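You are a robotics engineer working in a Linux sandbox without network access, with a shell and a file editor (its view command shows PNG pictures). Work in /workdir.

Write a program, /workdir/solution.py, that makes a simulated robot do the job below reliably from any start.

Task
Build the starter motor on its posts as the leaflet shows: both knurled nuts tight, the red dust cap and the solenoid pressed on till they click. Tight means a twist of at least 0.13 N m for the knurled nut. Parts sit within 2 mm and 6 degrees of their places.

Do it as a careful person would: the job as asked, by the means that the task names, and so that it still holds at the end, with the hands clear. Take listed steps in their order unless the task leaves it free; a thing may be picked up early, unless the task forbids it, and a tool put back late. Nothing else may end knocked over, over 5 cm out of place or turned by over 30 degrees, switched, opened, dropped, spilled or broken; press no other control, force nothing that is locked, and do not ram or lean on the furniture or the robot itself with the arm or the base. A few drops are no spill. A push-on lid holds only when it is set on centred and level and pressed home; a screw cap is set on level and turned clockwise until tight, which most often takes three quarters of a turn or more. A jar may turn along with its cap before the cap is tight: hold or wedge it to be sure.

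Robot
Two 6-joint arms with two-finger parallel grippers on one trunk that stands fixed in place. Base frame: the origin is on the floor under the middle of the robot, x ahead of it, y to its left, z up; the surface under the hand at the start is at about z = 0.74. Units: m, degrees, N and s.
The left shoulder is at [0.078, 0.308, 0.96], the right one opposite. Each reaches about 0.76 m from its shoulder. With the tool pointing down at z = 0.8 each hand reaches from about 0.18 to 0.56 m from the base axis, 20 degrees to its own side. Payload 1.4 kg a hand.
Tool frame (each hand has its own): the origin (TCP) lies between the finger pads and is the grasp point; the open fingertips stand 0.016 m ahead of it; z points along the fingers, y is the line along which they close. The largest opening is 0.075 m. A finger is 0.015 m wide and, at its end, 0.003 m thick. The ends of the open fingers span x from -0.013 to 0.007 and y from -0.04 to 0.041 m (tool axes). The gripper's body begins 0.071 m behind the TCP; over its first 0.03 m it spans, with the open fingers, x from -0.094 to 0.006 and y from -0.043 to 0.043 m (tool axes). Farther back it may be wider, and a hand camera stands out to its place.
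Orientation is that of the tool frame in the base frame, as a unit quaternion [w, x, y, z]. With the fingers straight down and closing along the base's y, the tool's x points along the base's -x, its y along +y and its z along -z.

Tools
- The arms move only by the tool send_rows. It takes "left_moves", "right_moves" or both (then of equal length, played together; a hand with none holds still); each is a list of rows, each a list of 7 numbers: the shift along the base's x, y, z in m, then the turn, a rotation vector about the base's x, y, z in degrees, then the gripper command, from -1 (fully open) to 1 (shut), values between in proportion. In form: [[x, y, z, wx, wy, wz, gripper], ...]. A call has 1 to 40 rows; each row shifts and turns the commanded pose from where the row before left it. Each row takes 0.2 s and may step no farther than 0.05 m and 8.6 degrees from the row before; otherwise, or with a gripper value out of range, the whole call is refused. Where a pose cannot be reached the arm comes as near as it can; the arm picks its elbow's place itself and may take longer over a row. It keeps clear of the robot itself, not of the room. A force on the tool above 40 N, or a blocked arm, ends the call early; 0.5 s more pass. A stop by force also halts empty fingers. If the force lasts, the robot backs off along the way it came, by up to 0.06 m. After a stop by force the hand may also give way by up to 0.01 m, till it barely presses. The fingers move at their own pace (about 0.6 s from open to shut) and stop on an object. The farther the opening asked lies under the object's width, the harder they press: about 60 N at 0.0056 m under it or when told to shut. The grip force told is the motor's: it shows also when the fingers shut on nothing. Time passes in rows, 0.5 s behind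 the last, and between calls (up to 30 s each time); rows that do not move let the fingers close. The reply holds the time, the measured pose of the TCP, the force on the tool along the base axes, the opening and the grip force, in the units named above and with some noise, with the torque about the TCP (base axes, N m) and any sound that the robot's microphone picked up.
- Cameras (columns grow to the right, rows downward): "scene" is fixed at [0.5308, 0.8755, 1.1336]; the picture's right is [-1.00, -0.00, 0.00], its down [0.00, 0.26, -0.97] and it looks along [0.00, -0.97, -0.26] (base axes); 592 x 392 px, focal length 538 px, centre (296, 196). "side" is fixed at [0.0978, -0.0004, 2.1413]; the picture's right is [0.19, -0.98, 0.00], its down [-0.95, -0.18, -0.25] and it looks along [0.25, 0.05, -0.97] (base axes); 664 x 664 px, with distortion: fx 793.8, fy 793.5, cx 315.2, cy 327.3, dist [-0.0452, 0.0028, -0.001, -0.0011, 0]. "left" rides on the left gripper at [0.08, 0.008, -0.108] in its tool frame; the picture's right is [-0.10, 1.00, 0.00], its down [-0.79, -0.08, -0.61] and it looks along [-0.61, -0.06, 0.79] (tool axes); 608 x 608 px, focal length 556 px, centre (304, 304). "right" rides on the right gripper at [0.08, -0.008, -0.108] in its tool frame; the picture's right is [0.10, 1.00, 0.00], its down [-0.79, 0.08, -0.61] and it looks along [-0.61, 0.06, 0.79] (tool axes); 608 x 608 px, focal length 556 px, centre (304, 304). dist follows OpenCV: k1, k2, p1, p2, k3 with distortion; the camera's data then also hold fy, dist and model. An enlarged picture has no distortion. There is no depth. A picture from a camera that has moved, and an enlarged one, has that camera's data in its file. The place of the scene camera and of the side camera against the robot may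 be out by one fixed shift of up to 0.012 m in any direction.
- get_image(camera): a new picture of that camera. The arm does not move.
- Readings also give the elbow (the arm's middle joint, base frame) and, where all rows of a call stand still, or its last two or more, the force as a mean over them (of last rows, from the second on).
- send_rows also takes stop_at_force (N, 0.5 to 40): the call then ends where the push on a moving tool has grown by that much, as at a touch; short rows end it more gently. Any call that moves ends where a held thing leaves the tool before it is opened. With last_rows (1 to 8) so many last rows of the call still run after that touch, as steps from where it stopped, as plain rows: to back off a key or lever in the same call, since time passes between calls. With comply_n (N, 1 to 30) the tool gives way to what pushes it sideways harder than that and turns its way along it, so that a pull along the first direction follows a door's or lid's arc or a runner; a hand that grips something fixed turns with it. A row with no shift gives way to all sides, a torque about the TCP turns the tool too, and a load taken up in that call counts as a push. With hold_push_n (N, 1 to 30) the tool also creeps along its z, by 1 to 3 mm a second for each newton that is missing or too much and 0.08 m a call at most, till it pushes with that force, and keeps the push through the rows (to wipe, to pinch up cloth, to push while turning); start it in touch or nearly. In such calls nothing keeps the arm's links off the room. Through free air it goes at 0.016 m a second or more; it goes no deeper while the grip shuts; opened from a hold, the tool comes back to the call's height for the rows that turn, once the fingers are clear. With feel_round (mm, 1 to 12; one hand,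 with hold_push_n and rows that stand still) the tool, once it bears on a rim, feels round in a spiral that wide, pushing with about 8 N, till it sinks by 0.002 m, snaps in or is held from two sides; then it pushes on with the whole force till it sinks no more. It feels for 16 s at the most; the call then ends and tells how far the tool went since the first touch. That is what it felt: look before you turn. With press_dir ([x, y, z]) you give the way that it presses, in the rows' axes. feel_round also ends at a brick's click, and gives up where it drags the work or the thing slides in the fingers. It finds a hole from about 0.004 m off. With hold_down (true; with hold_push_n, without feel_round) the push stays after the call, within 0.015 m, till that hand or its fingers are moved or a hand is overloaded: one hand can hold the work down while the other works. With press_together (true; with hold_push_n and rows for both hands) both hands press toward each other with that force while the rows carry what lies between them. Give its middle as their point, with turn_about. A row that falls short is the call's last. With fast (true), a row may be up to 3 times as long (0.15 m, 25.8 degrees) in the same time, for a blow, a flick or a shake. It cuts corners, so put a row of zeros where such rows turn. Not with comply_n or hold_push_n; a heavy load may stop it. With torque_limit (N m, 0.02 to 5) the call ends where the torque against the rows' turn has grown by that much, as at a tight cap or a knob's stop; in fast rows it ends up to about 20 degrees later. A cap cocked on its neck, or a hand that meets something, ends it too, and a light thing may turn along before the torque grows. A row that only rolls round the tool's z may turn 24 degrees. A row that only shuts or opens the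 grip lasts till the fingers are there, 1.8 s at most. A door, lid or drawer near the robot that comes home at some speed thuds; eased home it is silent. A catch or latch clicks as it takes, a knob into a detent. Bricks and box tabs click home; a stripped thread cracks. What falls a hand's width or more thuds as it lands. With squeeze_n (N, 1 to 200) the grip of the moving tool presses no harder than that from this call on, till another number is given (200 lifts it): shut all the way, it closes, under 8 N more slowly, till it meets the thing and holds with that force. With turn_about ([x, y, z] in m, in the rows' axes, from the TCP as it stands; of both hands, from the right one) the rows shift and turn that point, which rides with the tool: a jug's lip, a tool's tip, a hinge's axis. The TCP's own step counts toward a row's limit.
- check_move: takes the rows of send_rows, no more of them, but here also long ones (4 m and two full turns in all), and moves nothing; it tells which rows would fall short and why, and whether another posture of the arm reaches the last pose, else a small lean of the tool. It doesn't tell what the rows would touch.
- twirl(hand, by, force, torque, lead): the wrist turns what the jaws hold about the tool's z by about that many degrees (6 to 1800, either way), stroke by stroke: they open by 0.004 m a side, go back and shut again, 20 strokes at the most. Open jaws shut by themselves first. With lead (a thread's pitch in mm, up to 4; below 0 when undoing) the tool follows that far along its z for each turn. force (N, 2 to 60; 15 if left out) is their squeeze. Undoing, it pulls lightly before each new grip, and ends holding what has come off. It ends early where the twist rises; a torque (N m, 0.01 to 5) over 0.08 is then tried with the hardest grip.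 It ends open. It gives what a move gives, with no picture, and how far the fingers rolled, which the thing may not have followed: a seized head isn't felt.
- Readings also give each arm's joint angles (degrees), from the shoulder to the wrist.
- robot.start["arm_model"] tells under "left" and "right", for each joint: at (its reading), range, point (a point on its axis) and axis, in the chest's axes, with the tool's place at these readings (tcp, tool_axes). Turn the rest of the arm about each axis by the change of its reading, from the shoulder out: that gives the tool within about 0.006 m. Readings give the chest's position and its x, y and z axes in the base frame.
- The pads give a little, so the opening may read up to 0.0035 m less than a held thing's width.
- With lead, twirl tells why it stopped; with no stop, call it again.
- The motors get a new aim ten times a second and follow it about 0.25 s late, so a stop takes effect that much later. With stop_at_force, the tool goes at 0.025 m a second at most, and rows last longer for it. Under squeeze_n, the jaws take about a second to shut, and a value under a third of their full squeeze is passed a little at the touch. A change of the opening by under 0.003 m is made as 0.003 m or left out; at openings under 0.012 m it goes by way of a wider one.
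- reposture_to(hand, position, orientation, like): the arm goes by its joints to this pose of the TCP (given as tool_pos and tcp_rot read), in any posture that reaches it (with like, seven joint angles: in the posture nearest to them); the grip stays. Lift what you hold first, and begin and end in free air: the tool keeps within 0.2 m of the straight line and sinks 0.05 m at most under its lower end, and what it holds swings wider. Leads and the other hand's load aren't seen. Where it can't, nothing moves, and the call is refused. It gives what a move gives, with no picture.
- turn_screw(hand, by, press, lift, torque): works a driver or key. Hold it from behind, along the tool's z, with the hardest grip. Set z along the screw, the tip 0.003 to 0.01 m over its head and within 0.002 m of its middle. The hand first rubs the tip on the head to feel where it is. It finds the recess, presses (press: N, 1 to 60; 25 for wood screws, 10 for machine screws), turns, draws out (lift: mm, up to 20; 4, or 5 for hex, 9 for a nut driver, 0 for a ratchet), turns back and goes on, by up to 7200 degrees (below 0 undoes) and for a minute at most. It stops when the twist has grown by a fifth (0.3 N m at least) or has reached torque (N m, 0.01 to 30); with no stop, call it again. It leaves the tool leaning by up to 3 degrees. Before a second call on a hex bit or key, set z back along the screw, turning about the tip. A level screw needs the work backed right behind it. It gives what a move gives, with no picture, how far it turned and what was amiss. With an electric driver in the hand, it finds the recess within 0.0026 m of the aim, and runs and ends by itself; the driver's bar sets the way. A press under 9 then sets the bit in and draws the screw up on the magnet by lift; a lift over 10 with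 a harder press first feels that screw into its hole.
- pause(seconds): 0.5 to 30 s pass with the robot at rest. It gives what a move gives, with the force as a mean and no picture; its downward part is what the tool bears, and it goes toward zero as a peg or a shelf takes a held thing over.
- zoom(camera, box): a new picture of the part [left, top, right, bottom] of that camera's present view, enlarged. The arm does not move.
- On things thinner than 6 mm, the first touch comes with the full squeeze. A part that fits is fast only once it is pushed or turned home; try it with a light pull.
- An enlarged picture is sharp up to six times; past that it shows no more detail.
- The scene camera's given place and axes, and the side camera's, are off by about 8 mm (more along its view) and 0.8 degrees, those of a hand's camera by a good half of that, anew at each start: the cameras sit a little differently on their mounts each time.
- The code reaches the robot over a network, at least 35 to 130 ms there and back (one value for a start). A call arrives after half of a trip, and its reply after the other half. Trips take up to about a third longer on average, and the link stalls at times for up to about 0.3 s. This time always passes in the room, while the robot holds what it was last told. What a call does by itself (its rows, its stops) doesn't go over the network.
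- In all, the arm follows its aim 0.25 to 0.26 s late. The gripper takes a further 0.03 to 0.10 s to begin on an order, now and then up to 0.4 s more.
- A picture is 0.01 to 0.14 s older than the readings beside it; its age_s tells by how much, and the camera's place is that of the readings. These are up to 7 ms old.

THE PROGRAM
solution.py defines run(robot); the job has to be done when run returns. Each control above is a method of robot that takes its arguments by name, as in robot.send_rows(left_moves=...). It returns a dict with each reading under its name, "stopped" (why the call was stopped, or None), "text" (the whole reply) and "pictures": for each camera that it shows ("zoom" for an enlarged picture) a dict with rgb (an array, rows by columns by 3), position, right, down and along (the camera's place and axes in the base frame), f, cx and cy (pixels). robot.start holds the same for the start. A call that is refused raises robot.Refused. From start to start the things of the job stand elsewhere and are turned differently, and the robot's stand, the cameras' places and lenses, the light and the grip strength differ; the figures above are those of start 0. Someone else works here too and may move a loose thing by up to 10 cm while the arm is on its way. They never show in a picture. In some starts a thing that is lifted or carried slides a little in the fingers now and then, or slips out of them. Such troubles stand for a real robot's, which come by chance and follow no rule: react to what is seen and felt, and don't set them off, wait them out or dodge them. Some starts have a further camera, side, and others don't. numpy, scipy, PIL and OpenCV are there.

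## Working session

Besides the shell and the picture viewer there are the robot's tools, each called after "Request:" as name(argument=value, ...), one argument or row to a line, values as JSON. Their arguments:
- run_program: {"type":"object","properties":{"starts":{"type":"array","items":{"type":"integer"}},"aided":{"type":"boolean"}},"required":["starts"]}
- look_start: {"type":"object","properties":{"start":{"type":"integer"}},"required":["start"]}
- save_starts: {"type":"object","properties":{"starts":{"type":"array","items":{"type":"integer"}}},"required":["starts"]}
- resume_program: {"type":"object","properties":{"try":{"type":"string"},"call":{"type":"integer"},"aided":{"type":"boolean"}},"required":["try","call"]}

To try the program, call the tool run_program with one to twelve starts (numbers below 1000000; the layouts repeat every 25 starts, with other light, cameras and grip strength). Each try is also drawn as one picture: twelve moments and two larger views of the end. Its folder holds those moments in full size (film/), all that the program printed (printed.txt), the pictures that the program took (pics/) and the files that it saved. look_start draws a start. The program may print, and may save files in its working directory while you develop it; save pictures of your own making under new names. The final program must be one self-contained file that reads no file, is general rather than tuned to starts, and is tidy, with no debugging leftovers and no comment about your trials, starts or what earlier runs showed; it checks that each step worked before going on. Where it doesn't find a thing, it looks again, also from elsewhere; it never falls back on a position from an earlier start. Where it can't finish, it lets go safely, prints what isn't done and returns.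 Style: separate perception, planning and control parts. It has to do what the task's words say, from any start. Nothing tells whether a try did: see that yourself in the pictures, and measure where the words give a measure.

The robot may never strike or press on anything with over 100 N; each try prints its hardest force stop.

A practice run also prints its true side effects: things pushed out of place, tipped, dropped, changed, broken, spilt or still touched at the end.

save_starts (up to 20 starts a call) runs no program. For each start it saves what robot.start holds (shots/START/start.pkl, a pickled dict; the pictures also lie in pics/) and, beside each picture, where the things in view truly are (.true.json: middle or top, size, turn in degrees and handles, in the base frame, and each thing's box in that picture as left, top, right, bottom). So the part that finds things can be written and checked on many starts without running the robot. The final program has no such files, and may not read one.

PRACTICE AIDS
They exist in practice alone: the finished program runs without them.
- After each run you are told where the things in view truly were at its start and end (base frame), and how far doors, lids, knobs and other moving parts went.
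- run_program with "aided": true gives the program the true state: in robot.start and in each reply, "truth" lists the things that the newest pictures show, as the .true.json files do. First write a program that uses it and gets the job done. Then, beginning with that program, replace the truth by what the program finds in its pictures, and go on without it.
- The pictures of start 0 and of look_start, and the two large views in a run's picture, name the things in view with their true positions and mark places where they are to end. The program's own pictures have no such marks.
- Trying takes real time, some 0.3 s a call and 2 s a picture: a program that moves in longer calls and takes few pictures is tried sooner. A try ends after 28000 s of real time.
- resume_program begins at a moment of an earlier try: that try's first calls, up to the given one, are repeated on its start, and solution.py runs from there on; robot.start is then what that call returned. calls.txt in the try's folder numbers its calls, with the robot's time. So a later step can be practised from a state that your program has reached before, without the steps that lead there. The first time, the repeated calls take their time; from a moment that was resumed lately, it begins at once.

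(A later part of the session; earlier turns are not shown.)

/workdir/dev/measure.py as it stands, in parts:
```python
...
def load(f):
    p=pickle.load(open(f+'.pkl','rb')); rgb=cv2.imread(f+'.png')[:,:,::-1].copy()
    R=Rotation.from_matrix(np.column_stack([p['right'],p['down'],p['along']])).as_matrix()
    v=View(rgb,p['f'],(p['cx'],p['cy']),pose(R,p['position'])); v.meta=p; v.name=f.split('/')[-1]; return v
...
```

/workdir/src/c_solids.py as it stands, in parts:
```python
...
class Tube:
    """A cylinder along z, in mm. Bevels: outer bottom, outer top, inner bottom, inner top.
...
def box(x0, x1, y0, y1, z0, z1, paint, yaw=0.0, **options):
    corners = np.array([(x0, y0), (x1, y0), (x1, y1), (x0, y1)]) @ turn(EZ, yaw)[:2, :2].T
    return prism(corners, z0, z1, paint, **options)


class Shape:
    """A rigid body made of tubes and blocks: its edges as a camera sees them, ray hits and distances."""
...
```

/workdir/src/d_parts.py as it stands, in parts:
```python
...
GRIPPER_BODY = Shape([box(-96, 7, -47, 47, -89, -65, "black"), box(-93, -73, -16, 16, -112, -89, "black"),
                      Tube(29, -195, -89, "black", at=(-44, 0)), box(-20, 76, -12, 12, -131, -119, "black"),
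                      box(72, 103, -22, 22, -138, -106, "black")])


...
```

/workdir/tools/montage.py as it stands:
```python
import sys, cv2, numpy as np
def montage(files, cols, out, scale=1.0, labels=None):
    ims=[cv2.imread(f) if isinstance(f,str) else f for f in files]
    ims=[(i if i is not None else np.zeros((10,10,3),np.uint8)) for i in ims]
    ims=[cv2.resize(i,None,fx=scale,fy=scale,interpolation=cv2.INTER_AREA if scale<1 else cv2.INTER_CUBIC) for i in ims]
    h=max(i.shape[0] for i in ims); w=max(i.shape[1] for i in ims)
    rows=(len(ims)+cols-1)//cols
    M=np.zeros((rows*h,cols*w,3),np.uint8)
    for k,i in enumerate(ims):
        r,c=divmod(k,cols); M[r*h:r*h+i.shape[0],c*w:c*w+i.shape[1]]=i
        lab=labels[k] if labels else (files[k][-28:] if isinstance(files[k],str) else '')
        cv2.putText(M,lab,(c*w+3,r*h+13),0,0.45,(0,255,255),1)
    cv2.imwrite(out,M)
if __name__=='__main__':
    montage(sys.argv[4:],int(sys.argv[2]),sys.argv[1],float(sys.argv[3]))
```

```bash
cd /workdir; cat scratch/fr0.py; cat dev/measure.py; cat scratch/mp.py; cat scratch/t_house.py; cat scratch/mf.py
```

```text
import sys; sys.path.insert(0,'/workdir/dev')
from measure import *
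def jac(h,q):
    T,P,A=arm_chain(h,q); return T,np.vstack([np.cross(A,T[:3,3]-P).T,A.T])*math.pi/180,P,A
def best_q(e):
    h=e['hand']; q=np.array(e['q'],float); T,J,P,A=jac(h,q)
    r=np.r_[np.zeros(6),(e['tool'][:3,3]-T[:3,3])/1e-4,rotvec(e['tool'][:3,:3]@T[:3,:3].T)/1e-3]
    M=np.vstack([np.eye(6)/0.04,J[:3]/1e-4,J[3:]/1e-3]); x=np.linalg.lstsq(M,r,rcond=None)[0]
    return q+x,r-M@x
def torques(h,q):
    T,P,A=arm_chain(h,q); ms=[(1.5,(P[1]+P[2])/2,2),(1.0,(P[2]+P[3])/2,3),(0.4,P[4],4),(0.8,apply(T,[-.035,0,-.11]),6)]
    t=np.zeros(6)
    for m,c,n in ms: t[:n]+=-9.81*m*np.cross(A[:n],c-P[:n])[:,2]
    return t
if __name__=='__main__':
  for s in (2,3):
    H,log=pickle.load(open(f'runs/010_start{s}/log.pkl','rb'))
    for h in HANDS:
        L=[e for e in log if e['hand']==h]; Q,R=map(np.array,zip(*[best_q(e) for e in L])); A=np.array([e['aim'] for e in L]); kind=np.array([e['kind'] for e in L]); tq=np.array([torques(h,q) for q in Q])
        dq=np.diff(Q,axis=0,prepend=Q[:1]); lag=A-Q
        print(s,h,'resid',R.std(0).round(1),'still move',dq[kind=='still'].std(0))
        for j in range(6):
            k=(kind=='small')&(abs(dq[:,j])>0.1); X=np.c_[np.ones(k.sum()),np.sign(dq[k,j]),tq[k,j]]; x=np.linalg.lstsq(X,lag[k,j],rcond=None)[0]; r=lag[k,j]-X@x
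            kb=np.roll(kind=='big',1); sb=np.sign(np.roll(dq[:,j],1))[kb]; rb=(lag[kb,j]-x[0]-x[2]*tq[kb,j])*sb/x[1]
            print('  j',j,'n',k.sum(),'b,d,g',x,'res %.3f'%r.std(),'after big: %.2f+-%.2f'%(rb.mean(),rb.std()),'corr size %.2f'%np.corrcoef(r*X[:,1],abs(dq[k,j]))[0,1],'corr load %.2f'%np.corrcoef(r*X[:,1],abs(tq[k,j])+1e-9*np.arange(k.sum()))[0,1])
import sys,pickle,glob,os,time
sys.path.insert(0,'/workdir/src'); sys.path.insert(0,'/workdir/tools')
from e_fitting import *; from b_kinematics import *; from montage import montage
from scipy.spatial import cKDTree
np.set_printoptions(precision=3,suppress=True,linewidth=170)
def load(f):
    p=pickle.load(open(f+'.pkl','rb')); rgb=cv2.imread(f+'.png')[:,:,::-1].copy()
    R=Rotation.from_matrix(np.column_stack([p['right'],p['down'],p['along']])).as_matrix()
    v=View(rgb,p['f'],(p['cx'],p['cy']),pose(R,p['position'])); v.meta=p; v.name=f.split('/')[-1]; return v
def overlay(v,bodies,occ=(),crop=None,size=None,gamma=0.8,dots=True):
    im=(255*(v.rgb[:,:,::-1]/255.)**gamma).astype(np.uint8).copy(); M=np.array([[1.,0,0],[0,1,0]])
    if crop is not None:
        sh,T=bodies[0]; c=apply(T,sh.middle); u=v.project(c); s=crop*MM/v.pixel_size(c); k=size/2/s
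        M=np.array([[k,0,size/2-u[0]*k],[0,k,size/2-u[1]*k]]); M2=M.copy(); M2[:,2]+=0.5*k-0.5; im=cv2.warpAffine(im,M2,(size,size),flags=cv2.INTER_CUBIC)
    for sh,T in bodies:
        if not dots: break
        P,t,r,c=seen_edges(sh,T,v,occ,most=3000)
        for u,cc in zip(v.project(apply(T,P))@M[:,:2].T+M[:,2],c):
            cv2.circle(im,(int((u[0]-.5)*16),int((u[1]-.5)*16)),11,(0,255,0) if cc else (255,0,255),-1,cv2.LINE_AA,4)
    return im
def bundle(fn,P,free,groups,spreads=(1.5,1,0.7,0.5,0.35,0.25,0.18,0.12,0.12),verbose=True):
    """groups: list of [views, T, prior]"""
    for sp in spreads:
        sh=fn(P); alt=[fn({**P,k:P[k]+1e-3}) for k in free]; n=len(free); N=n+6*len(groups); H=np.zeros((N,N)); b=np.zeros(N); sc=[]
        for gi,g in enumerate(groups):
            views,T,prior=g[:3]; c=apply(T,sh.middle); idx=np.r_[np.arange(n),n+6*gi+np.arange(6)]; H[np.ix_(idx[n:],idx[n:])]+=prior
            for v in views:
                pts,tan,rough,con=seen_edges(sh,T,v,g[3] if len(g)>3 else (),most=9999)
                if len(pts)<5: continue
                w_,px,nr,rates=project_edges(v,T,pts,tan); size=v.pixel_size(c); width=np.hypot(max(sp*MM/size,0.8),rough/size); off,d=v.find_edges(px,nr,width)
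                J=np.zeros((len(pts),n+6)); J[:,n:]=np.c_[rates,np.cross(w_-c,rates)]
                eye=apply(inv(T),v.eye)
                for k,a in enumerate(alt):
                    Q=np.vstack([a.edges()[:,:3]]+[l[:,:3] for l in a.limbs(eye)]); dd,j=cKDTree(Q).query(pts); dp=(Q[j]-pts)*(dd<1e-5)[:,None]/1e-3
                    J[:,k]=((dp@T[:3,:3].T)*rates).sum(1)
                w=d*np.where(con,1,.6)/(1+(off/width)**2)**1.5/(2*width)**2
                H[np.ix_(idx,idx)]+=(J.T*w)@J; b[idx]+=J.T@(w*off); sc.append((np.minimum(d*1.5,1)/(1+(off/width/1.5)**4)).mean())
        H[:n,:n]+=np.eye(n)/(1.0**2); x=np.linalg.solve(H,b)*1.3; sd=np.sqrt(np.diag(np.linalg.inv(H)))
        for k,key in enumerate(free): P[key]+=x[k]
        for gi,g in enumerate(groups):
            s=x[n+6*gi:n+6*gi+6]; g[1]=shifted(turned_about(g[1],rot(s[3:]),apply(g[1],sh.middle)),s[:3])
    if verbose: print('scores',np.round(sc,2)); print(' '.join('%s=%.2f(%.2f)'%(k,P[k],sd[i]) for i,k in enumerate(free)))
    return P
def locate(sh,T,full,reach=45,rolls=(-4,-2,0,2,4),scales=(0.96,1,1.04),spins=(0,)):
    best=[]
    for a in rolls:
      for sc in scales:
        for sp in spins:
            c=apply(T,sh.middle); T1=turned_about(T@pose(turn(EZ,sp)),turn(c-full.eye,a),c); T1=shifted(T1,(c-full.eye)*(sc-1))
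            m,s=slide_search(sh,T1,full,reach,grain=1.0); c=apply(T1,sh.middle); T1=turned_about(T1,aligning(c-full.eye,full.rays(full.project(c)+s)),full.eye); best.append((m,T1))
    return max(best,key=lambda b:b[0])
import sys; sys.path.insert(0,'/workdir/dev')
from measure import *
truth=pickle.load(open('runs/009_start1/truth.pkl','rb'))
def G(p): globals().update(p)
def pinion(p):
    G(p); return Shape([Tube(rg,0,z1,'k',5.3,rough=1.2),Tube(R,z1,z2,'b',5.3,(.4,.4)),Tube(rc,z2,H,'g',bore,(0,.3,0,bi))])
def fork(p):
    G(p); S=[box(x0,x1,-w,w,0,t,'w'),box(b0,b1,-bw,bw,t,H,'w')]
    for k in (-1,1):
        S+=[prism([(p0,k*yo),(p1,k*yo),(p2,k*yi),(p0,k*yi)],0,t,'w'),prism([(p1,k*yo),(p3,k*y3),(p4,k*y4),(p2,k*yi)],0,t,'w')]
    S+=[prism([(p3,y3),(p3,-y3),(p4,-y4),(p4,y4)],0,t,'w')]
    return Shape(S)
def ring(p):
    G(p); return Shape([Tube(R,0,zf,'b',bore,(bo,0,0,bi)),Tube(R,zf,H,'b',ri,(0,.4,0,bt)),Tube(ri,zf,zt,'b',rt,rough=.5)])
def carrier(p):
    G(p); return Shape([Tube(rs,0,z1,'s',bevels=(bo,)),Tube(R,z1,z2,'s',bevels=(.3,.3))]+[Tube(rp,z2,H,'s',bevels=(0,bp),at=heading(a)[:2]*pc) for a in (0,120,240)])
def cover(p):
    G(p); return Shape([Tube(rs,0,z1,'b',bore,(1,)),Tube(R,z1,z2,'b',bore,(.3,.3)),Tube(rb,z2,H,'b',bore,(0,.3,0,bi))])
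def armature(p):
    G(p); return Shape([Tube(rg,0,z0,'s',rough=.5),Tube(rs,z0,z1,'s'),Tube(rw,z1,z2,'o',rough=.5),Tube(R,z2,z3,'s',rough=.4),Tube(rw,z3,z4,'o',rough=.5),Tube(rc,z4,z5,'o',rough=.3),Tube(rt,z5,H,'s',bevels=(0,bt))])
def frame(p):
    G(p); return Shape([Tube(R,0,H,'k',bore,(.4,.4,bi,bi)),Tube(bore,z0,z1,'k',rm,(0,0,bm,bm))])
def brush(p):
    G(p); return Shape([Tube(rs,0,z1,'o',bore,(1,)),Tube(R,z1,z2,'o',bore,(.3,.3))]+[box(x0,x1,-w,w,z2,H,'b',yaw=a) for a in (0,90,180,270)]+[box(c0,x0,-cw,cw,cz0,cz1,'k',yaw=a) for a in (0,90,180,270)])
def bracket(p):
    G(p); return Shape([Tube(R,0,z1,'s',26.5,(.4,)),Tube(R,z1,z2,'s',bore,(0,.4)),Tube(rb,z2,H,'s',bore,(0,.4))]+[Tube(re,ze,z2,'s',be,(.3,.3),at=(0,k*38),notch=(-90*k,40)) for k in (-1,1)]+[box(-aw,aw,k*28,k*33,ze,z2,'s') for k in (-1,1)])
def solenoid(p):
    G(p); return Shape([Tube(R,0,z1,'b',bore,(.4,0,bi)),Tube(rk,z1,z2,'k',0,(0,bk))]+[Tube(rt,z3,H,'o',at=(k*ty,0)) for k in (-1,1)]+[Tube(rn,z2,z3,'o',at=(k*ty,0),rough=.3) for k in (-1,1)])
def cap(p):
    G(p); return Shape([Tube(R,0,zg,'r',10,(.3,.3)),Tube(R,zg,H,'r',0,(.3,bt))])
def nut(p):
    G(p); return Shape([Tube(R,0,H,'b',bore,rough=.3)])
def planet(p):
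    G(p); return Shape([Tube(R,0,H,'b',bore,rough=.6)])
def spring(p):
    G(p); return Shape([Tube(R,0,H,'b',bore,rough=.3)])
D={
 'pinion_drive0':(pinion,dict(R=18,H=42,rg=12,z1=15,z2=35,rc=10.5,bore=5.3,bi=1.2),'R H',0),
 'shift_fork1':(fork,dict(H=16,x0=-12,x1=31.5,w=4,t=4,b0=0,b1=7,bw=6,p0=-31.5,p1=-20,p2=-22,yo=15,yi=11.5,p3=-11,y3=6,p4=-15,y4=4),'p0 x1 x0',1),
 'ring_gear2':(ring,dict(R=26,H=20,zf=3,bore=5.3,bo=1,bi=1.2,ri=22.3,bt=1.2,zt=15,rt=21),'R H',2),
 'planet_carrier3':(carrier,dict(R=18.5,H=67,rs=5,z1=56,z2=59,bo=1,rp=2.3,bp=.6,pc=13),'H',3),
 'gear_cover_plate7':(cover,dict(R=26,H=13,rs=22,z1=3,z2=5,rb=10,bore=6.3,bi=1.2),'R H rs',7),
 'starter_armature8':(armature,dict(R=21,H=102,rg=5.3,z0=10,rs=5,z1=22,rw=18.5,z2=28,z3=68,z4=74,rc=12,z5=88,rt=4,bt=1),'H',8),
 'field_frame9':(frame,dict(R=30,H=80,bore=26.4,bi=1.2,z0=16,z1=64,rm=22,bm=1.2),'R z0',9),
 'brush_plate10':(brush,dict(R=30,H=14,rs=26,z1=3,z2=6,bore=13,x0=15.5,x1=24.5,w=4.5,c0=13.3,cw=3.5,cz0=7,cz1=13),'R H rs',10),
 'end_bracket11':(bracket,dict(R=30,H=24,z1=10,z2=14,bore=4.3,rb=10,re=8,ze=9,be=3.4,aw=6),'H z1',11),
 'solenoid':(solenoid,dict(R=20,z1=50,bore=11.4,bi=1.2,rk=20,z2=62,bk=2,rt=3,z3=66,H=73,ty=10,rn=5),'R',None),
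 'cap':(cap,dict(R=13,H=12,zg=9,bt=1),'R',None),
 'knurled_nut14':(nut,dict(R=8.7,H=12,bore=3),'H',14),
 'planet_gear4':(planet,dict(R=7.3,H=8,bore=2.6),'H',4),
 'return_spring13':(spring,dict(R=6.3,H=22,bore=5),'H',13)}
# camera correction from the housing poses of the same hand
HP=pickle.load(open('scratch/hposes.pkl','rb'))[1]
def starts(name,e,P):
    if e is None:
        if name=='cap': return None
    for az in (range(0,360,15) if e is None or e['tilt']>5 else (0,)):
        yield az
def run(name):
    fn,P,fixed,ti=D[name]; sh=fn(P); Gs=[]
    for f in sorted(glob.glob(f'runs/009_start1/ph/{name}_*_full.pkl')):
        full=load(f[:-4]); z=load(f[:-9]); cands=[]
        e=truth[ti] if ti is not None else dict(centre=None,tilt=90 if name=='solenoid' else 0,yaw=0)
        c=z.on_level(np.array([304,304.]),e['centre'][2] if e['centre'] else (0.772 if name=='solenoid' else 0.758))
        azs=range(0,360,15) if e['tilt']>5 else (0,)
        spins={'shift_fork1':range(0,360,10),'planet_carrier3':range(0,120,20),'brush_plate10':range(0,90,10),'end_bracket11':range(0,180,10),'solenoid':(0,45,90,135)}.get(name,(0,))
        for az in azs:
            for sp in spins:
                R=turn(heading(az+90),e['tilt'])@turn(EZ,sp); T=pose(R,c-R@sh.middle)
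                for sc in (.94,1,1.06):
                    T1=shifted(T,(c-z.eye)*(sc-1)); cc=apply(T1,sh.middle)
                    m,s=slide_search(sh,T1,full,35,grain=1.0); cands.append((m,turned_about(T1,aligning(cc-full.eye,full.rays(full.project(cc)+s)),full.eye)))
        cands.sort(key=lambda a:-a[0]); best=None
        for m,T in cands[:10]:
            r=fit_pose(sh,T,[z],stiffness(15,8),slack=3); r=fit_pose(sh,r.T,[z],stiffness(15,8),slack=1.5,finest=2.5)
            if best is None or r.score>best.score: best=r
        Gs.append([[z],best.T,stiffness(15,5)])
    free=[k for k in P if k not in fixed.split()]; bev=[k for k in free if k in 'bi bo bt bp bm bk'.split()]
    print(name); bundle(fn,P,[k for k in free if k not in bev],Gs,(2,1.5,1.5,1,1,.7,.5,.35,.25),verbose=False)
    bundle(fn,P,free,Gs,(.3,.25,.2,.2,.15,.15,.15))
    sh=fn(P); return [overlay(g[0][0],[(sh,g[1])],crop=sh.radius/MM*1.05,size=450) for g in Gs]
if __name__=='__main__':
    ims=[]
    for n in D:
        if any(n.startswith(a) for a in sys.argv[1:]): ims+=run(n)
    montage(ims,3,'scratch/m1.png')
import sys; sys.path.insert(0,'/workdir/dev')
from measure import *
def mkview(p):
    R=Rotation.from_matrix(np.column_stack([p['right'],p['down'],p['along']])).as_matrix()
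    return View(p['rgb'],p['f'],(p['cx'],p['cy']),pose(R,p['position']))
def board_middle(view):
    xs,ys=np.meshgrid(np.arange(0.1,0.8,0.004),np.arange(-0.45,0.5,0.004),indexing='ij')
    px=view.project(np.dstack([xs,ys,0*xs+0.752])).astype(np.float32)
    top=cv2.remap(view.rgb,px[...,0],px[...,1],cv2.INTER_LINEAR).astype(float)+10
    blue=((top[...,2]/top[...,0]>1.25)&(top[...,1]>55)).astype(np.float32)
    s=cv2.GaussianBlur(cv2.blur(blue,(137,75),borderType=cv2.BORDER_CONSTANT),(0,0),3); k=np.unravel_index(s.argmax(),s.shape)
    return np.array([xs[k],ys[k],0.752]),s.max()
def find(view,c,yaws=range(0,360,10)):
    C=[]
    for yaw in yaws:
        T=pose(turn(EZ,yaw),c); m,s=slide_search(HOUSING,T,view,70,grain=1.5,most=200); C.append((m,slid(T,view,s,apply(T,HOUSING.middle))))
    C.sort(key=lambda a:-a[0])
    F=[fit_pose(HOUSING,T,[view],stiffness(40,(1,1,8)),slack=5) for m,T in C[:4]]
    return max(F,key=lambda f:f.score),C
if __name__=='__main__':
  for s in range(25):
    st=pickle.load(open(f'shots/{s}/start.pkl','rb')); v=mkview(st['pictures']['scene']); t=time.time(); c,q=board_middle(v); f,C=find(v,c)
    print(s,c,round(q,2),f.T[:3,3],round(yaw_of(f.T[:3,0]),1),round(f.score,2),np.round([c[0] for c in C[:5]],2),round(time.time()-t,1))
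import sys; sys.path.insert(0,'/workdir/dev')
from measure import *; from simple import read_pose
P=dict(f0=5,f1=6.5,f2=6.5,f3=6.5,b0=-6.5,b1=-12.5,b2=-26.5,b3=-49,b4=-75,t0=3,t1=4.7,t2=7.5,t3=16,t4=22,z1=5.5,z2=-12,g=0.0)
def fn(p,w):
    S=[]; sec=[(16,p['f0'],p['b0'],p['t0']),(p['z1'],p['f1'],p['b1'],p['t1']),(p['z2'],p['f2'],p['b2'],p['t2']),(-36,p['f3'],p['b3'],p['t3']),(-51.5,p['f3'],p['b4'],p['t4'])]
    for k in (-1,1):
        h=w/2+p['g']
        O=[[(f,k*h,z),(f,k*(h+t),z),(b,k*(h+t),z),(b,k*h,z)] for z,f,b,t in sec]
        S+=[Block(a,b,'k') for a,b in zip(O,O[1:])]
    return Shape(S)
body=Shape([box(-96,8,-60,60,-89,-62,'k')])
G=[]; V=[]
for g,w in ((-1,74.8),(-0.5,55.9),(0,37.8),(0.5,18.9)):
    for n in (f'own_{g}',f'owntip_{g}_-1',f'owntip_{g}_1'):
        v=load('runs/008_start1/ph/'+n); v.camera=inv(v.meta['tool']['left'])@v.camera; v.w=w; V.append(v)
G.append([V,np.eye(4)])
for s in range(25):
    st=pickle.load(open(f'shots/{s}/start.pkl','rb'))
    for h in HANDS:
        p=st['pictures'][h]; R=Rotation.from_matrix(np.column_stack([p['right'],p['down'],p['along']])).as_matrix()
        v=View(p['rgb'],p['f'],(p['cx'],p['cy']),inv(read_pose(st,h))@pose(R,p['position'])); v.w=st[h+'_width']/MM; v.name=f'{s}{h}'; G.append([[v],np.eye(4)])
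def rel(sh,T,v):
    pts,tan,rough,con=seen_edges(sh,T,v,[(body,T)],most=9999); k=con&(pts[:,2]>-0.045); return pts[k],tan[k]
for g in G:
    v=g[0][0]; sh=fn(P,v.w); pts,tan=rel(sh,g[1],v); best=[]
    for sc in (-4,-2,0,2,4):
        T=pose(p=unit(-v.eye)*sc*MM); m,s=slide_search(sh,T,v,9,edges=(pts,tan,None,np.ones(len(pts),bool)),grain=.4); best.append((m,slid(T,v,s,np.zeros(3))))
    g[1]=max(best,key=lambda b:b[0])[1]
free=[k for k in P if k not in ('g','b1','b2','b3','b4','z1','t4')]; n=len(free)
for sp in (1.5,1,1,.7,.7,.5,.5,.35,.3,.3,.25,.25):
    N=n+6*len(G); H=np.zeros((N,N)); b=np.zeros(N); cache={}; sc=[]
    for gi,(views,T) in enumerate(G):
        c=apply(T,views[0].eye); idx=np.r_[np.arange(n),n+6*gi+np.arange(6)]; pr=stiffness(2.7,0.28); H[np.ix_(idx[n:],idx[n:])]+=pr; b[idx[n:]]-=pr@np.r_[c-views[0].eye,rotvec(T[:3,:3])]
        for v in views:
            key=round(v.w,1)
            if key not in cache: cache[key]=(fn(P,key),[cKDTree(fn({**P,k:P[k]+1e-3},key).edges()[:,:3]) for k in free])
            sh,alt=cache[key]; pts,tan=rel(sh,T,v)
            w_,px,nr,rates=project_edges(v,T,pts,tan); size=v.pixel_size(np.zeros(3)); width=np.full(len(pts),max(sp*MM/size,0.8)); off,d=v.find_edges(px,nr,width)
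            J=np.zeros((len(pts),n+6)); J[:,n:]=np.c_[rates,np.cross(w_-c,rates)]
            for k,a in enumerate(alt):
                dd,j=a.query(pts); J[:,k]=((((a.data[j]-pts)*(dd<1e-5)[:,None]/1e-3)@T[:3,:3].T)*rates).sum(1)
            w=d/(1+(off/width)**2)**1.5/(2*width)**2; H[np.ix_(idx,idx)]+=(J.T*w)@J; b[idx]+=J.T@(w*off); sc.append((np.minimum(d*1.5,1)/(1+(off/width/1.5)**4)).mean())
    H[:n,:n]+=np.eye(n)/1.0; x=np.linalg.solve(H,b)*1.2; sd=np.sqrt(np.diag(np.linalg.inv(H)))
    for k,key in enumerate(free): P[key]+=x[k]
    for gi,g in enumerate(G):
        s=x[n+6*gi:n+6*gi+6]; g[1]=shifted(turned_about(g[1],rot(s[3:]),apply(g[1],g[0][0].eye)),s[:3])
print(np.round(sc,2)); print(' '.join('%s=%.2f(%.2f)'%(k,P[k],sd[i]) for i,k in enumerate(free)))
E=np.array([np.r_[(apply(inv(T),v[0].eye)-v[0].eye)/MM,np.degrees(rotvec(T[:3,:3].T))] for v,T in G]); print(E[0],E[3],E[4]); print(E[1:].mean(0),E[1:].std(0),np.linalg.norm(E[:,:3],axis=1).round(1))
ims=[]
for v,T in [(G[0][0][k],G[0][1]) for k in (0,1,2,9,10,11)]+[(G[k][0][0],G[k][1]) for k in (1,2)]:
    im=(255*(v.rgb[:,:,::-1]/255.)**.6).astype(np.uint8).copy()
    for u in v.project(apply(T,rel(fn(P,v.w),T,v)[0])): cv2.circle(im,(int((u[0]-.5)*16),int((u[1]-.5)*16)),14,(0,255,0),-1,cv2.LINE_AA,4)
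    ims.append(cv2.resize(im,(480,480),interpolation=cv2.INTER_AREA))
montage(ims,4,'scratch/m1.png')
```

```bash
cd /workdir && python3 - <<'E'
s=open('src/d_parts.py').read()
s=s.replace('''                      Tube(29, -195, -89, "black", at=(-44, 0)), box(-20, 76, -12, 12, -131, -119, "black"),
                      box(72, 103, -22, 22, -138, -106, "black")])
''','''                      Tube(29, -195, -89, "black", at=(-44, 0))])
CAMERA_BODY = Shape([box(-20, 76, -12, 12, -131, -119, "black"), box(72, 103, -22, 22, -138, -106, "black")])
''')
open('src/d_parts.py','w').write(s)
E
python3 scratch/cal1.py && python3 scratch/cal2.py
```

```text
2 15.177443742752075 [0.76 0.78 0.77 0.8  0.8  0.74 0.81 0.8  0.77 0.77 0.76 0.78 0.79 0.79 0.78 0.78 0.78 0.78 0.82 0.82 0.81 0.76 0.77 0.75 0.76 0.76 0.78 0.77 0.76 0.77 0.81 0.81 0.77
 0.77 0.77 0.78 0.77 0.79 0.81 0.82 0.82 0.75 0.8  0.8  0.82 0.77 0.79 0.79 0.78 0.78 0.83 0.81 0.82 0.85 0.82 0.82 0.84 0.79 0.79 0.78 0.79 0.78 0.79 0.85 0.87 0.79] [0.085 0.123 0.217 0.163 0.082 0.158] [0.148 0.426 0.284 1.648 1.22  1.872]
3 14.16675877571106 [0.81 0.81 0.82 0.84 0.84 0.82 0.81 0.81 0.83 0.84 0.83 0.85 0.82 0.82 0.86 0.83 0.84 0.83 0.83 0.82 0.83 0.82 0.81 0.8  0.82 0.82 0.83 0.83 0.84 0.83 0.79 0.8  0.81
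 0.82 0.84 0.81 0.83 0.83 0.81 0.83 0.82 0.81 0.8  0.8  0.83 0.81 0.83 0.86 0.81 0.81 0.81 0.84 0.85 0.84 0.86 0.87 0.79 0.83 0.83 0.82 0.85 0.84 0.83 0.81 0.8  0.81] [0.113 0.204 0.31  0.137 0.078 0.117] [0.3   0.207 0.296 1.143 1.286 1.201]
2  [0.796 0.897 0.61  0.215 0.218 0.201] [ 0.437  0.047 -0.673]
2 g [0.745 0.884 0.544 0.197 0.169 0.207] [ 0.438  0.048 -0.653]
2 gs [0.692 0.843 0.57  0.199 0.165 0.202] [ 0.438  0.048 -0.636]
2 gsb [0.538 0.602 0.535 0.193 0.171 0.174] [ 0.438  0.048 -0.661]
2 gsbe [0.525 0.616 0.52  0.192 0.164 0.16 ] [ 0.439  0.047 -0.75 ]
[[-0.013  0.248 -0.767 -2.301 -1.429  0.505]
 [-3.017 -1.77  -8.285  0.11   0.305  0.3  ]
 [-0.     0.036  0.    -0.04  -0.098 -0.297]
 [-0.     0.007 -0.021  0.07   0.085  0.048]
 [-0.155 -0.034 -0.035 -0.003 -0.068 -0.022]
 [ 0.207  0.051  0.578  0.455  0.337  0.012]]
[[-1.246  0.271  0.305 -1.455  0.552 -1.848]
 [ 2.806  1.738  7.975 -0.148 -0.057 -0.167]
 [ 0.    -0.016  0.027  0.049 -1.446 -0.477]
 [-0.     0.008  0.009 -0.013  0.072 -0.101]
 [-0.135 -0.027  0.009  0.025 -0.049  0.019]
 [ 0.071  0.256  0.157  0.147  0.005 -0.112]]
3  [0.854 0.879 0.47  0.197 0.151 0.167] [ 0.432  0.152 -0.397]
3 g [0.786 0.882 0.443 0.158 0.132 0.165] [ 0.433  0.152 -0.412]
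3 gs [0.778 0.875 0.451 0.157 0.133 0.165] [ 0.433  0.152 -0.406]
3 gsb [0.608 0.663 0.438 0.152 0.127 0.126] [ 0.434  0.152 -0.438]
3 gsbe [0.562 0.631 0.39  0.141 0.12  0.127] [ 0.434  0.153 -0.3  ]
[[ 0.134  0.032  0.663 -1.832  0.154  0.486]
 [ 2.063 -3.915 -2.169  0.116 -0.086 -0.139]
 [-0.    -0.001 -0.11   0.183  0.517 -0.487]
 [ 0.     0.001  0.018  0.015  0.031 -0.016]
 [-0.156 -0.013 -0.023 -0.051 -0.056 -0.065]
 [ 0.157  0.072  0.094  0.164  0.686 -0.002]]
[[ 0.095  0.209 -1.421 -0.335  2.193  0.332]
 [ 0.288 -1.8    9.266 -0.017 -0.486 -0.379]
 [-0.     0.121  0.122  0.25  -1.647 -0.385]
 [ 0.     0.006 -0.039  0.355  0.113 -0.232]
 [-0.082 -0.013  0.009 -0.014  0.002 -0.056]
 [-0.315 -0.454  0.49   0.536 -0.511 -0.124]]
```

```bash
cd /workdir && python3 scratch/fr0.py; python3 - <<'E'
import sys; sys.path.insert(0,'/workdir/scratch')
from fr0 import *
H,log=pickle.load(open('runs/010_start2/log.pkl','rb')); H0,D=pickle.load(open('scratch/cal_2.pkl','rb'))
L=[e for e in log if 'shot' in e]
for k in set(e['kind'] for e in L):
    a=np.array([d['dread'] for d,e in zip(D,L) if e['kind']==k and e['hand']=='left']); print(k,len(a),a.mean(0),a.std(0))
print([e['kind'] for e in log[:14]])
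E
ls runs/010_start2 runs/012_start*/ runs/013_start*/ | head -40; cat shots/4/pics/*scene*.true.json | head -c 1500
```

```text
2 left resid [0.8 0.6 0.5 0.5 0.5 0.4 0.4 0.4 0.3 0.7 0.7 0.7] still move [0.05  0.051 0.085 0.045 0.036 0.083]
  j 0 n 62 b,d,g [0.029 0.134 0.   ] res 0.162 after big: 1.01+-1.14 corr size 0.09 corr load 0.07
  j 1 n 41 b,d,g [-0.15   0.307  0.026] res 0.225 after big: 1.17+-0.74 corr size 0.17 corr load 0.49
  j 2 n 48 b,d,g [ 1.174  0.242 -0.282] res 0.260 after big: 1.80+-1.09 corr size -0.06 corr load 0.41
  j 3 n 65 b,d,g [-0.142  0.147  0.239] res 0.253 after big: 0.87+-1.98 corr size -0.01 corr load 0.46
  j 4 n 55 b,d,g [0.029 0.219 0.134] res 0.211 after big: 1.67+-0.69 corr size -0.02 corr load 0.18
  j 5 n 60 b,d,g [ 0.174  0.233 -1.929] res 0.180 after big: 1.30+-0.99 corr size -0.13 corr load 0.02
2 right resid [0.7 0.7 0.5 0.6 0.5 0.4 0.4 0.4 0.3 0.7 0.6 0.6] still move [0.052 0.034 0.098 0.034 0.06  0.046]
  j 0 n 64 b,d,g [0.008 0.2   0.   ] res 0.149 after big: 0.73+-0.73 corr size 0.15 corr load -0.17
  j 1 n 52 b,d,g [ 0.138  0.519 -0.028] res 0.286 after big: 1.25+-0.56 corr size -0.10 corr load 0.26
  j 2 n 45 b,d,g [-0.098  0.233 -0.007] res 0.343 after big: 1.98+-1.97 corr size 0.04 corr load 0.39
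  j 3 n 62 b,d,g [ 0.065  0.154 -0.088] res 0.287 after big: 1.88+-2.45 corr size 0.13 corr load 0.26
  j 4 n 50 b,d,g [-0.053  0.252 -0.46 ] res 0.212 after big: 1.39+-0.67 corr size 0.23 corr load 0.34
  j 5 n 64 b,d,g [-0.097  0.2    1.859] res 0.208 after big: 1.49+-0.96 corr size 0.15 corr load -0.08
3 left resid [0.7 0.6 0.6 0.5 0.5 0.4 0.4 0.4 0.3 0.7 0.7 0.6] still move [0.048 0.041 0.02  0.04  0.039 0.04 ]
  j 0 n 59 b,d,g [0.032 0.139 0.   ] res 0.170 after big: 1.29+-1.48 corr size 0.13 corr load -0.07
  j 1 n 35 b,d,g [-0.069  0.424  0.009] res 0.231 after big: 1.14+-0.66 corr size 0.05 corr load 0.08
  j 2 n 47 b,d,g [ 2.658  0.363 -0.6  ] res 0.270 after big: 1.64+-0.85 corr size -0.12 corr load 0.16
  j 3 n 55 b,d,g [-0.062  0.199  0.292] res 0.276 after big: 1.55+-1.13 corr size 0.12 corr load 0.04
  j 4 n 50 b,d,g [ 0.042  0.245 -0.451] res 0.207 after big: 1.50+-0.80 corr size 0.18 corr load 0.40
  j 5 n 58 b,d,g [-0.036  0.134  0.512] res 0.192 after big: 1.65+-1.53 corr size 0.23 corr load -0.32
3 right resid [0.7 0.7 0.6 0.6 0.5 0.4 0.3 0.4 0.3 0.6 0.7 0.7] still move [0.053 0.034 0.088 0.033 0.048 0.049]
  j 0 n 63 b,d,g [0.024 0.146 0.   ] res 0.193 after big: 0.61+-1.15 corr size -0.08 corr load 0.05
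  j 1 n 45 b,d,g [ 0.023  0.591 -0.008] res 0.361 after big: 1.04+-0.74 corr size -0.03 corr load -0.06
  j 2 n 56 b,d,g [ 2.303  0.013 -0.553] res 0.616 after big: 43.43+-40.75 corr size -0.18 corr load 0.17
  j 3 n 58 b,d,g [ 0.186  0.026 -0.173] res 0.435 after big: 9.07+-18.06 corr size -0.08 corr load 0.44
  j 4 n 49 b,d,g [-0.005  0.28  -0.089] res 0.223 after big: 1.25+-0.57 corr size 0.20 corr load 0.21
  j 5 n 64 b,d,g [-0.013  0.233 -1.249] res 0.197 after big: 1.06+-0.78 corr size 0.18 corr load 0.07
still 22 [ 0.063 -0.076  0.123 -0.126  0.072  0.158] [0.038 0.053 0.07  0.094 0.05  0.06 ]
small 11 [ 0.057 -0.059  0.089 -0.11   0.073  0.161] [0.054 0.062 0.059 0.09  0.056 0.053]
['big', 'still', 'small', 'small', 'small', 'small', 'big', 'still', 'small', 'small', 'small', 'small', 'big', 'still']
runs/010_start2:
calls.txt
film
film.png
log.pkl
ph
pics
printed.txt
solution.py

runs/012_start3/:
calls.txt
film
film.png
pics
printed.txt
solution.py

runs/013_start3/:
calls.txt
film
film.png
log.pkl
pics
printed.txt
solution.py
{"time_s": 0.0, "things": [{"name": "pinion drive", "centre": [0.642, 0.116, 0.761], "size": [0.036, 0.036, 0.042], "yaw": -151.0, "tilt": 0, "foot_top_z": [0.74, 0.782], "box": [115, 237, 136, 262]}, {"name": "shift fork", "centre": [0.262, 0.194, 0.748], "size": [0.063, 0.03, 0.016], "yaw": -111.0, "tilt": 0, "foot_top_z": [0.74, 0.756], "box": [261, 316, 301, 341]}, {"name": "ring gear", "centre": [0.277, 0.296, 0.756], "size": [0.052, 0.052, 0.02], "yaw": -75.0, "tilt": 15, "foot_top_z": [0.738, 0.773], "box": [218, 334, 259, 373]}, {"name": "planet carrier", "centre": [0.553, -0.292, 0.773], "size": [0.037, 0.037, 0.067], "yaw": 41.0, "tilt": 0, "foot_top_z": [0.74, 0.807], "box": [262, 178, 278, 205]}, {"name": "planet gear", "centre":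 [0.278, 0.018, 0.744], "size": [0.016, 0.016, 0.008], "yaw": 139.0, "tilt": 0, "foot_top_z": [0.74, 0.748], "box": [317, 272, 326, 280]}, {"name": "planet gear", "centre": [0.325, -0.051, 0.756], "size": [0.016, 0.016, 0.008], "yaw": -47.0, "tilt": 0, "foot_top_z": [0.752, 0.76], "box": [309, 247, 318, 255]}, {"name": "planet gear", "centre": [0.38, -0.315, 0.744], "size": [0.016, 0.016, 0.008], "yaw": 133.0, "tilt": 0, "foot_top_z": [0.74, 0.748], "box": [334, 209, 341, 214]}, {"name": "gear cover plate", "centre": [0.339, 0.131, 0.758], "size": [0.052, 0.052, 0.013], "yaw": -177.0, "tilt": 0, "foot_top_z": [0.752, 0.765], "box": [244, 282, 276, 298]}, {"name": "starter armature", "centre": [0.531, 0.155, 0.803], "size": [0.042, 0.042, 0
```

```bash
cd /workdir
python3 - <<'E'
import pickle,numpy as np,json,glob
np.set_printoptions(precision=5,suppress=True)
a=pickle.load(open('runs/009_start1/ph/cap_left0.pkl','rb')) if glob.glob('runs/009_start1/ph/cap_left0.pkl') else None
f=sorted(glob.glob('runs/009_start1/ph/ring*_full.pkl'))[0]
a=pickle.load(open(f,'rb')); b=pickle.load(open(f[:-9]+'.pkl','rb'))
for p in (a,b): print({k:v for k,v in p.items() if k not in('tool','truth')})
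st=pickle.load(open('shots/4/start.pkl','rb')); print(st.keys()); print(st['text'][:600])
E
ls runs/004_start5/pics | head -30
```

```text
{'position': array([0.2815, 0.3637, 1.1425]), 'right': array([ 0.9878, -0.0709,  0.1391]), 'down': array([-0.1184, -0.9208,  0.3717]), 'along': array([ 0.1018, -0.3836, -0.9179]), 'f': 556.3, 'cx': 304.0, 'cy': 304.0, 'age_s': 0.049, 'cam': 'left'}
{'position': array([0.2815, 0.3637, 1.1425]), 'right': array([ 0.9878, -0.0709,  0.1391]), 'down': array([-0.1184, -0.9208,  0.3717]), 'along': array([ 0.1018, -0.3836, -0.9179]), 'f': 2163.9, 'cx': 327.3, 'cy': 899.7, 'age_s': 0.039, 'cam': 'left'}
dict_keys(['stopped', 'text', 't', 'left_tool_pos', 'left_tcp_rot', 'left_wrist_force', 'left_torque', 'left_width', 'left_grasp_force', 'left_joint angles', 'left_elbow', 'right_tool_pos', 'right_tcp_rot', 'right_wrist_force', 'right_torque', 'right_width', 'right_grasp_force', 'right_joint angles', 'right_elbow', 'chest position', 'chest axes', 'pictures', 'arm_model'])
t: 0.0
left_tool_pos: [0.263, 0.4591, 1.008]
left_tcp_rot: [-0.001, -0.001, 1.0, 0.006]
left_wrist_force: [-0.2, 0.1, 0.0]
left_torque: [0.0, 0.03, 0.01]
left_width: 0.0751
left_grasp_force: 0.0
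left_joint angles: [-32.4, 4.8, 0.0, 93.3, 81.7, 90.7, -32.3]
left_elbow: [0.095, 0.322, 1.223]
right_tool_pos: [0.3011, -0.1422, 1.0126]
right_tcp_rot: [0.0, -0.002, 1.0, 0.004]
right_wrist_force: [-0.9, 0.0, -0.3]
right_torque: [-0.01, 0.01, 0.01]
right_width: 0.0751
right_grasp_force: 0.0
right_joint angles: [28.8, 11.9, 0.0, 83.9, 83.9, 89.5, 28.5]
right_elbow: [0.1252, -0.2639, 1.2179]
chest posit
000_left.json
000_left.png
000_right.json
000_right.png
000_scene.json
000_scene.png
000_side.json
000_side.png
001_zoom.json
001_zoom.png
002_zoom.json
002_zoom.png
003_zoom.json
003_zoom.png
004_zoom.json
004_zoom.png
005_zoom.json
005_zoom.png
006_zoom.json
006_zoom.png
007_zoom.json
007_zoom.png
008_zoom.json
008_zoom.png
009_zoom.json
009_zoom.png
```

View /workdir/start0/pics/000_side.png

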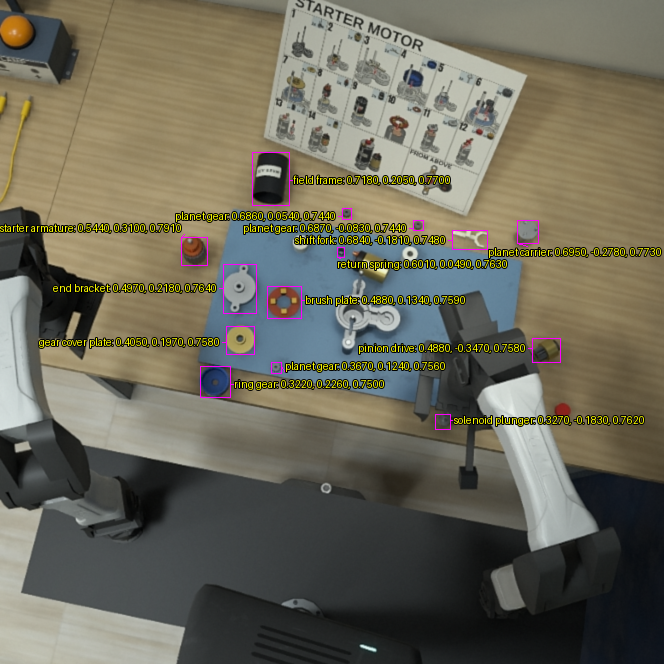

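```bash
cd /workdir && python3 tools/montage.py scratch/m1.png 3 0.75 $(ls runs/004_start5/pics/00[1-9]_zoom.png) && ls runs/004_start5/pics | tail -4
```

```text
008_zoom.json
008_zoom.png
009_zoom.json
009_zoom.png
```

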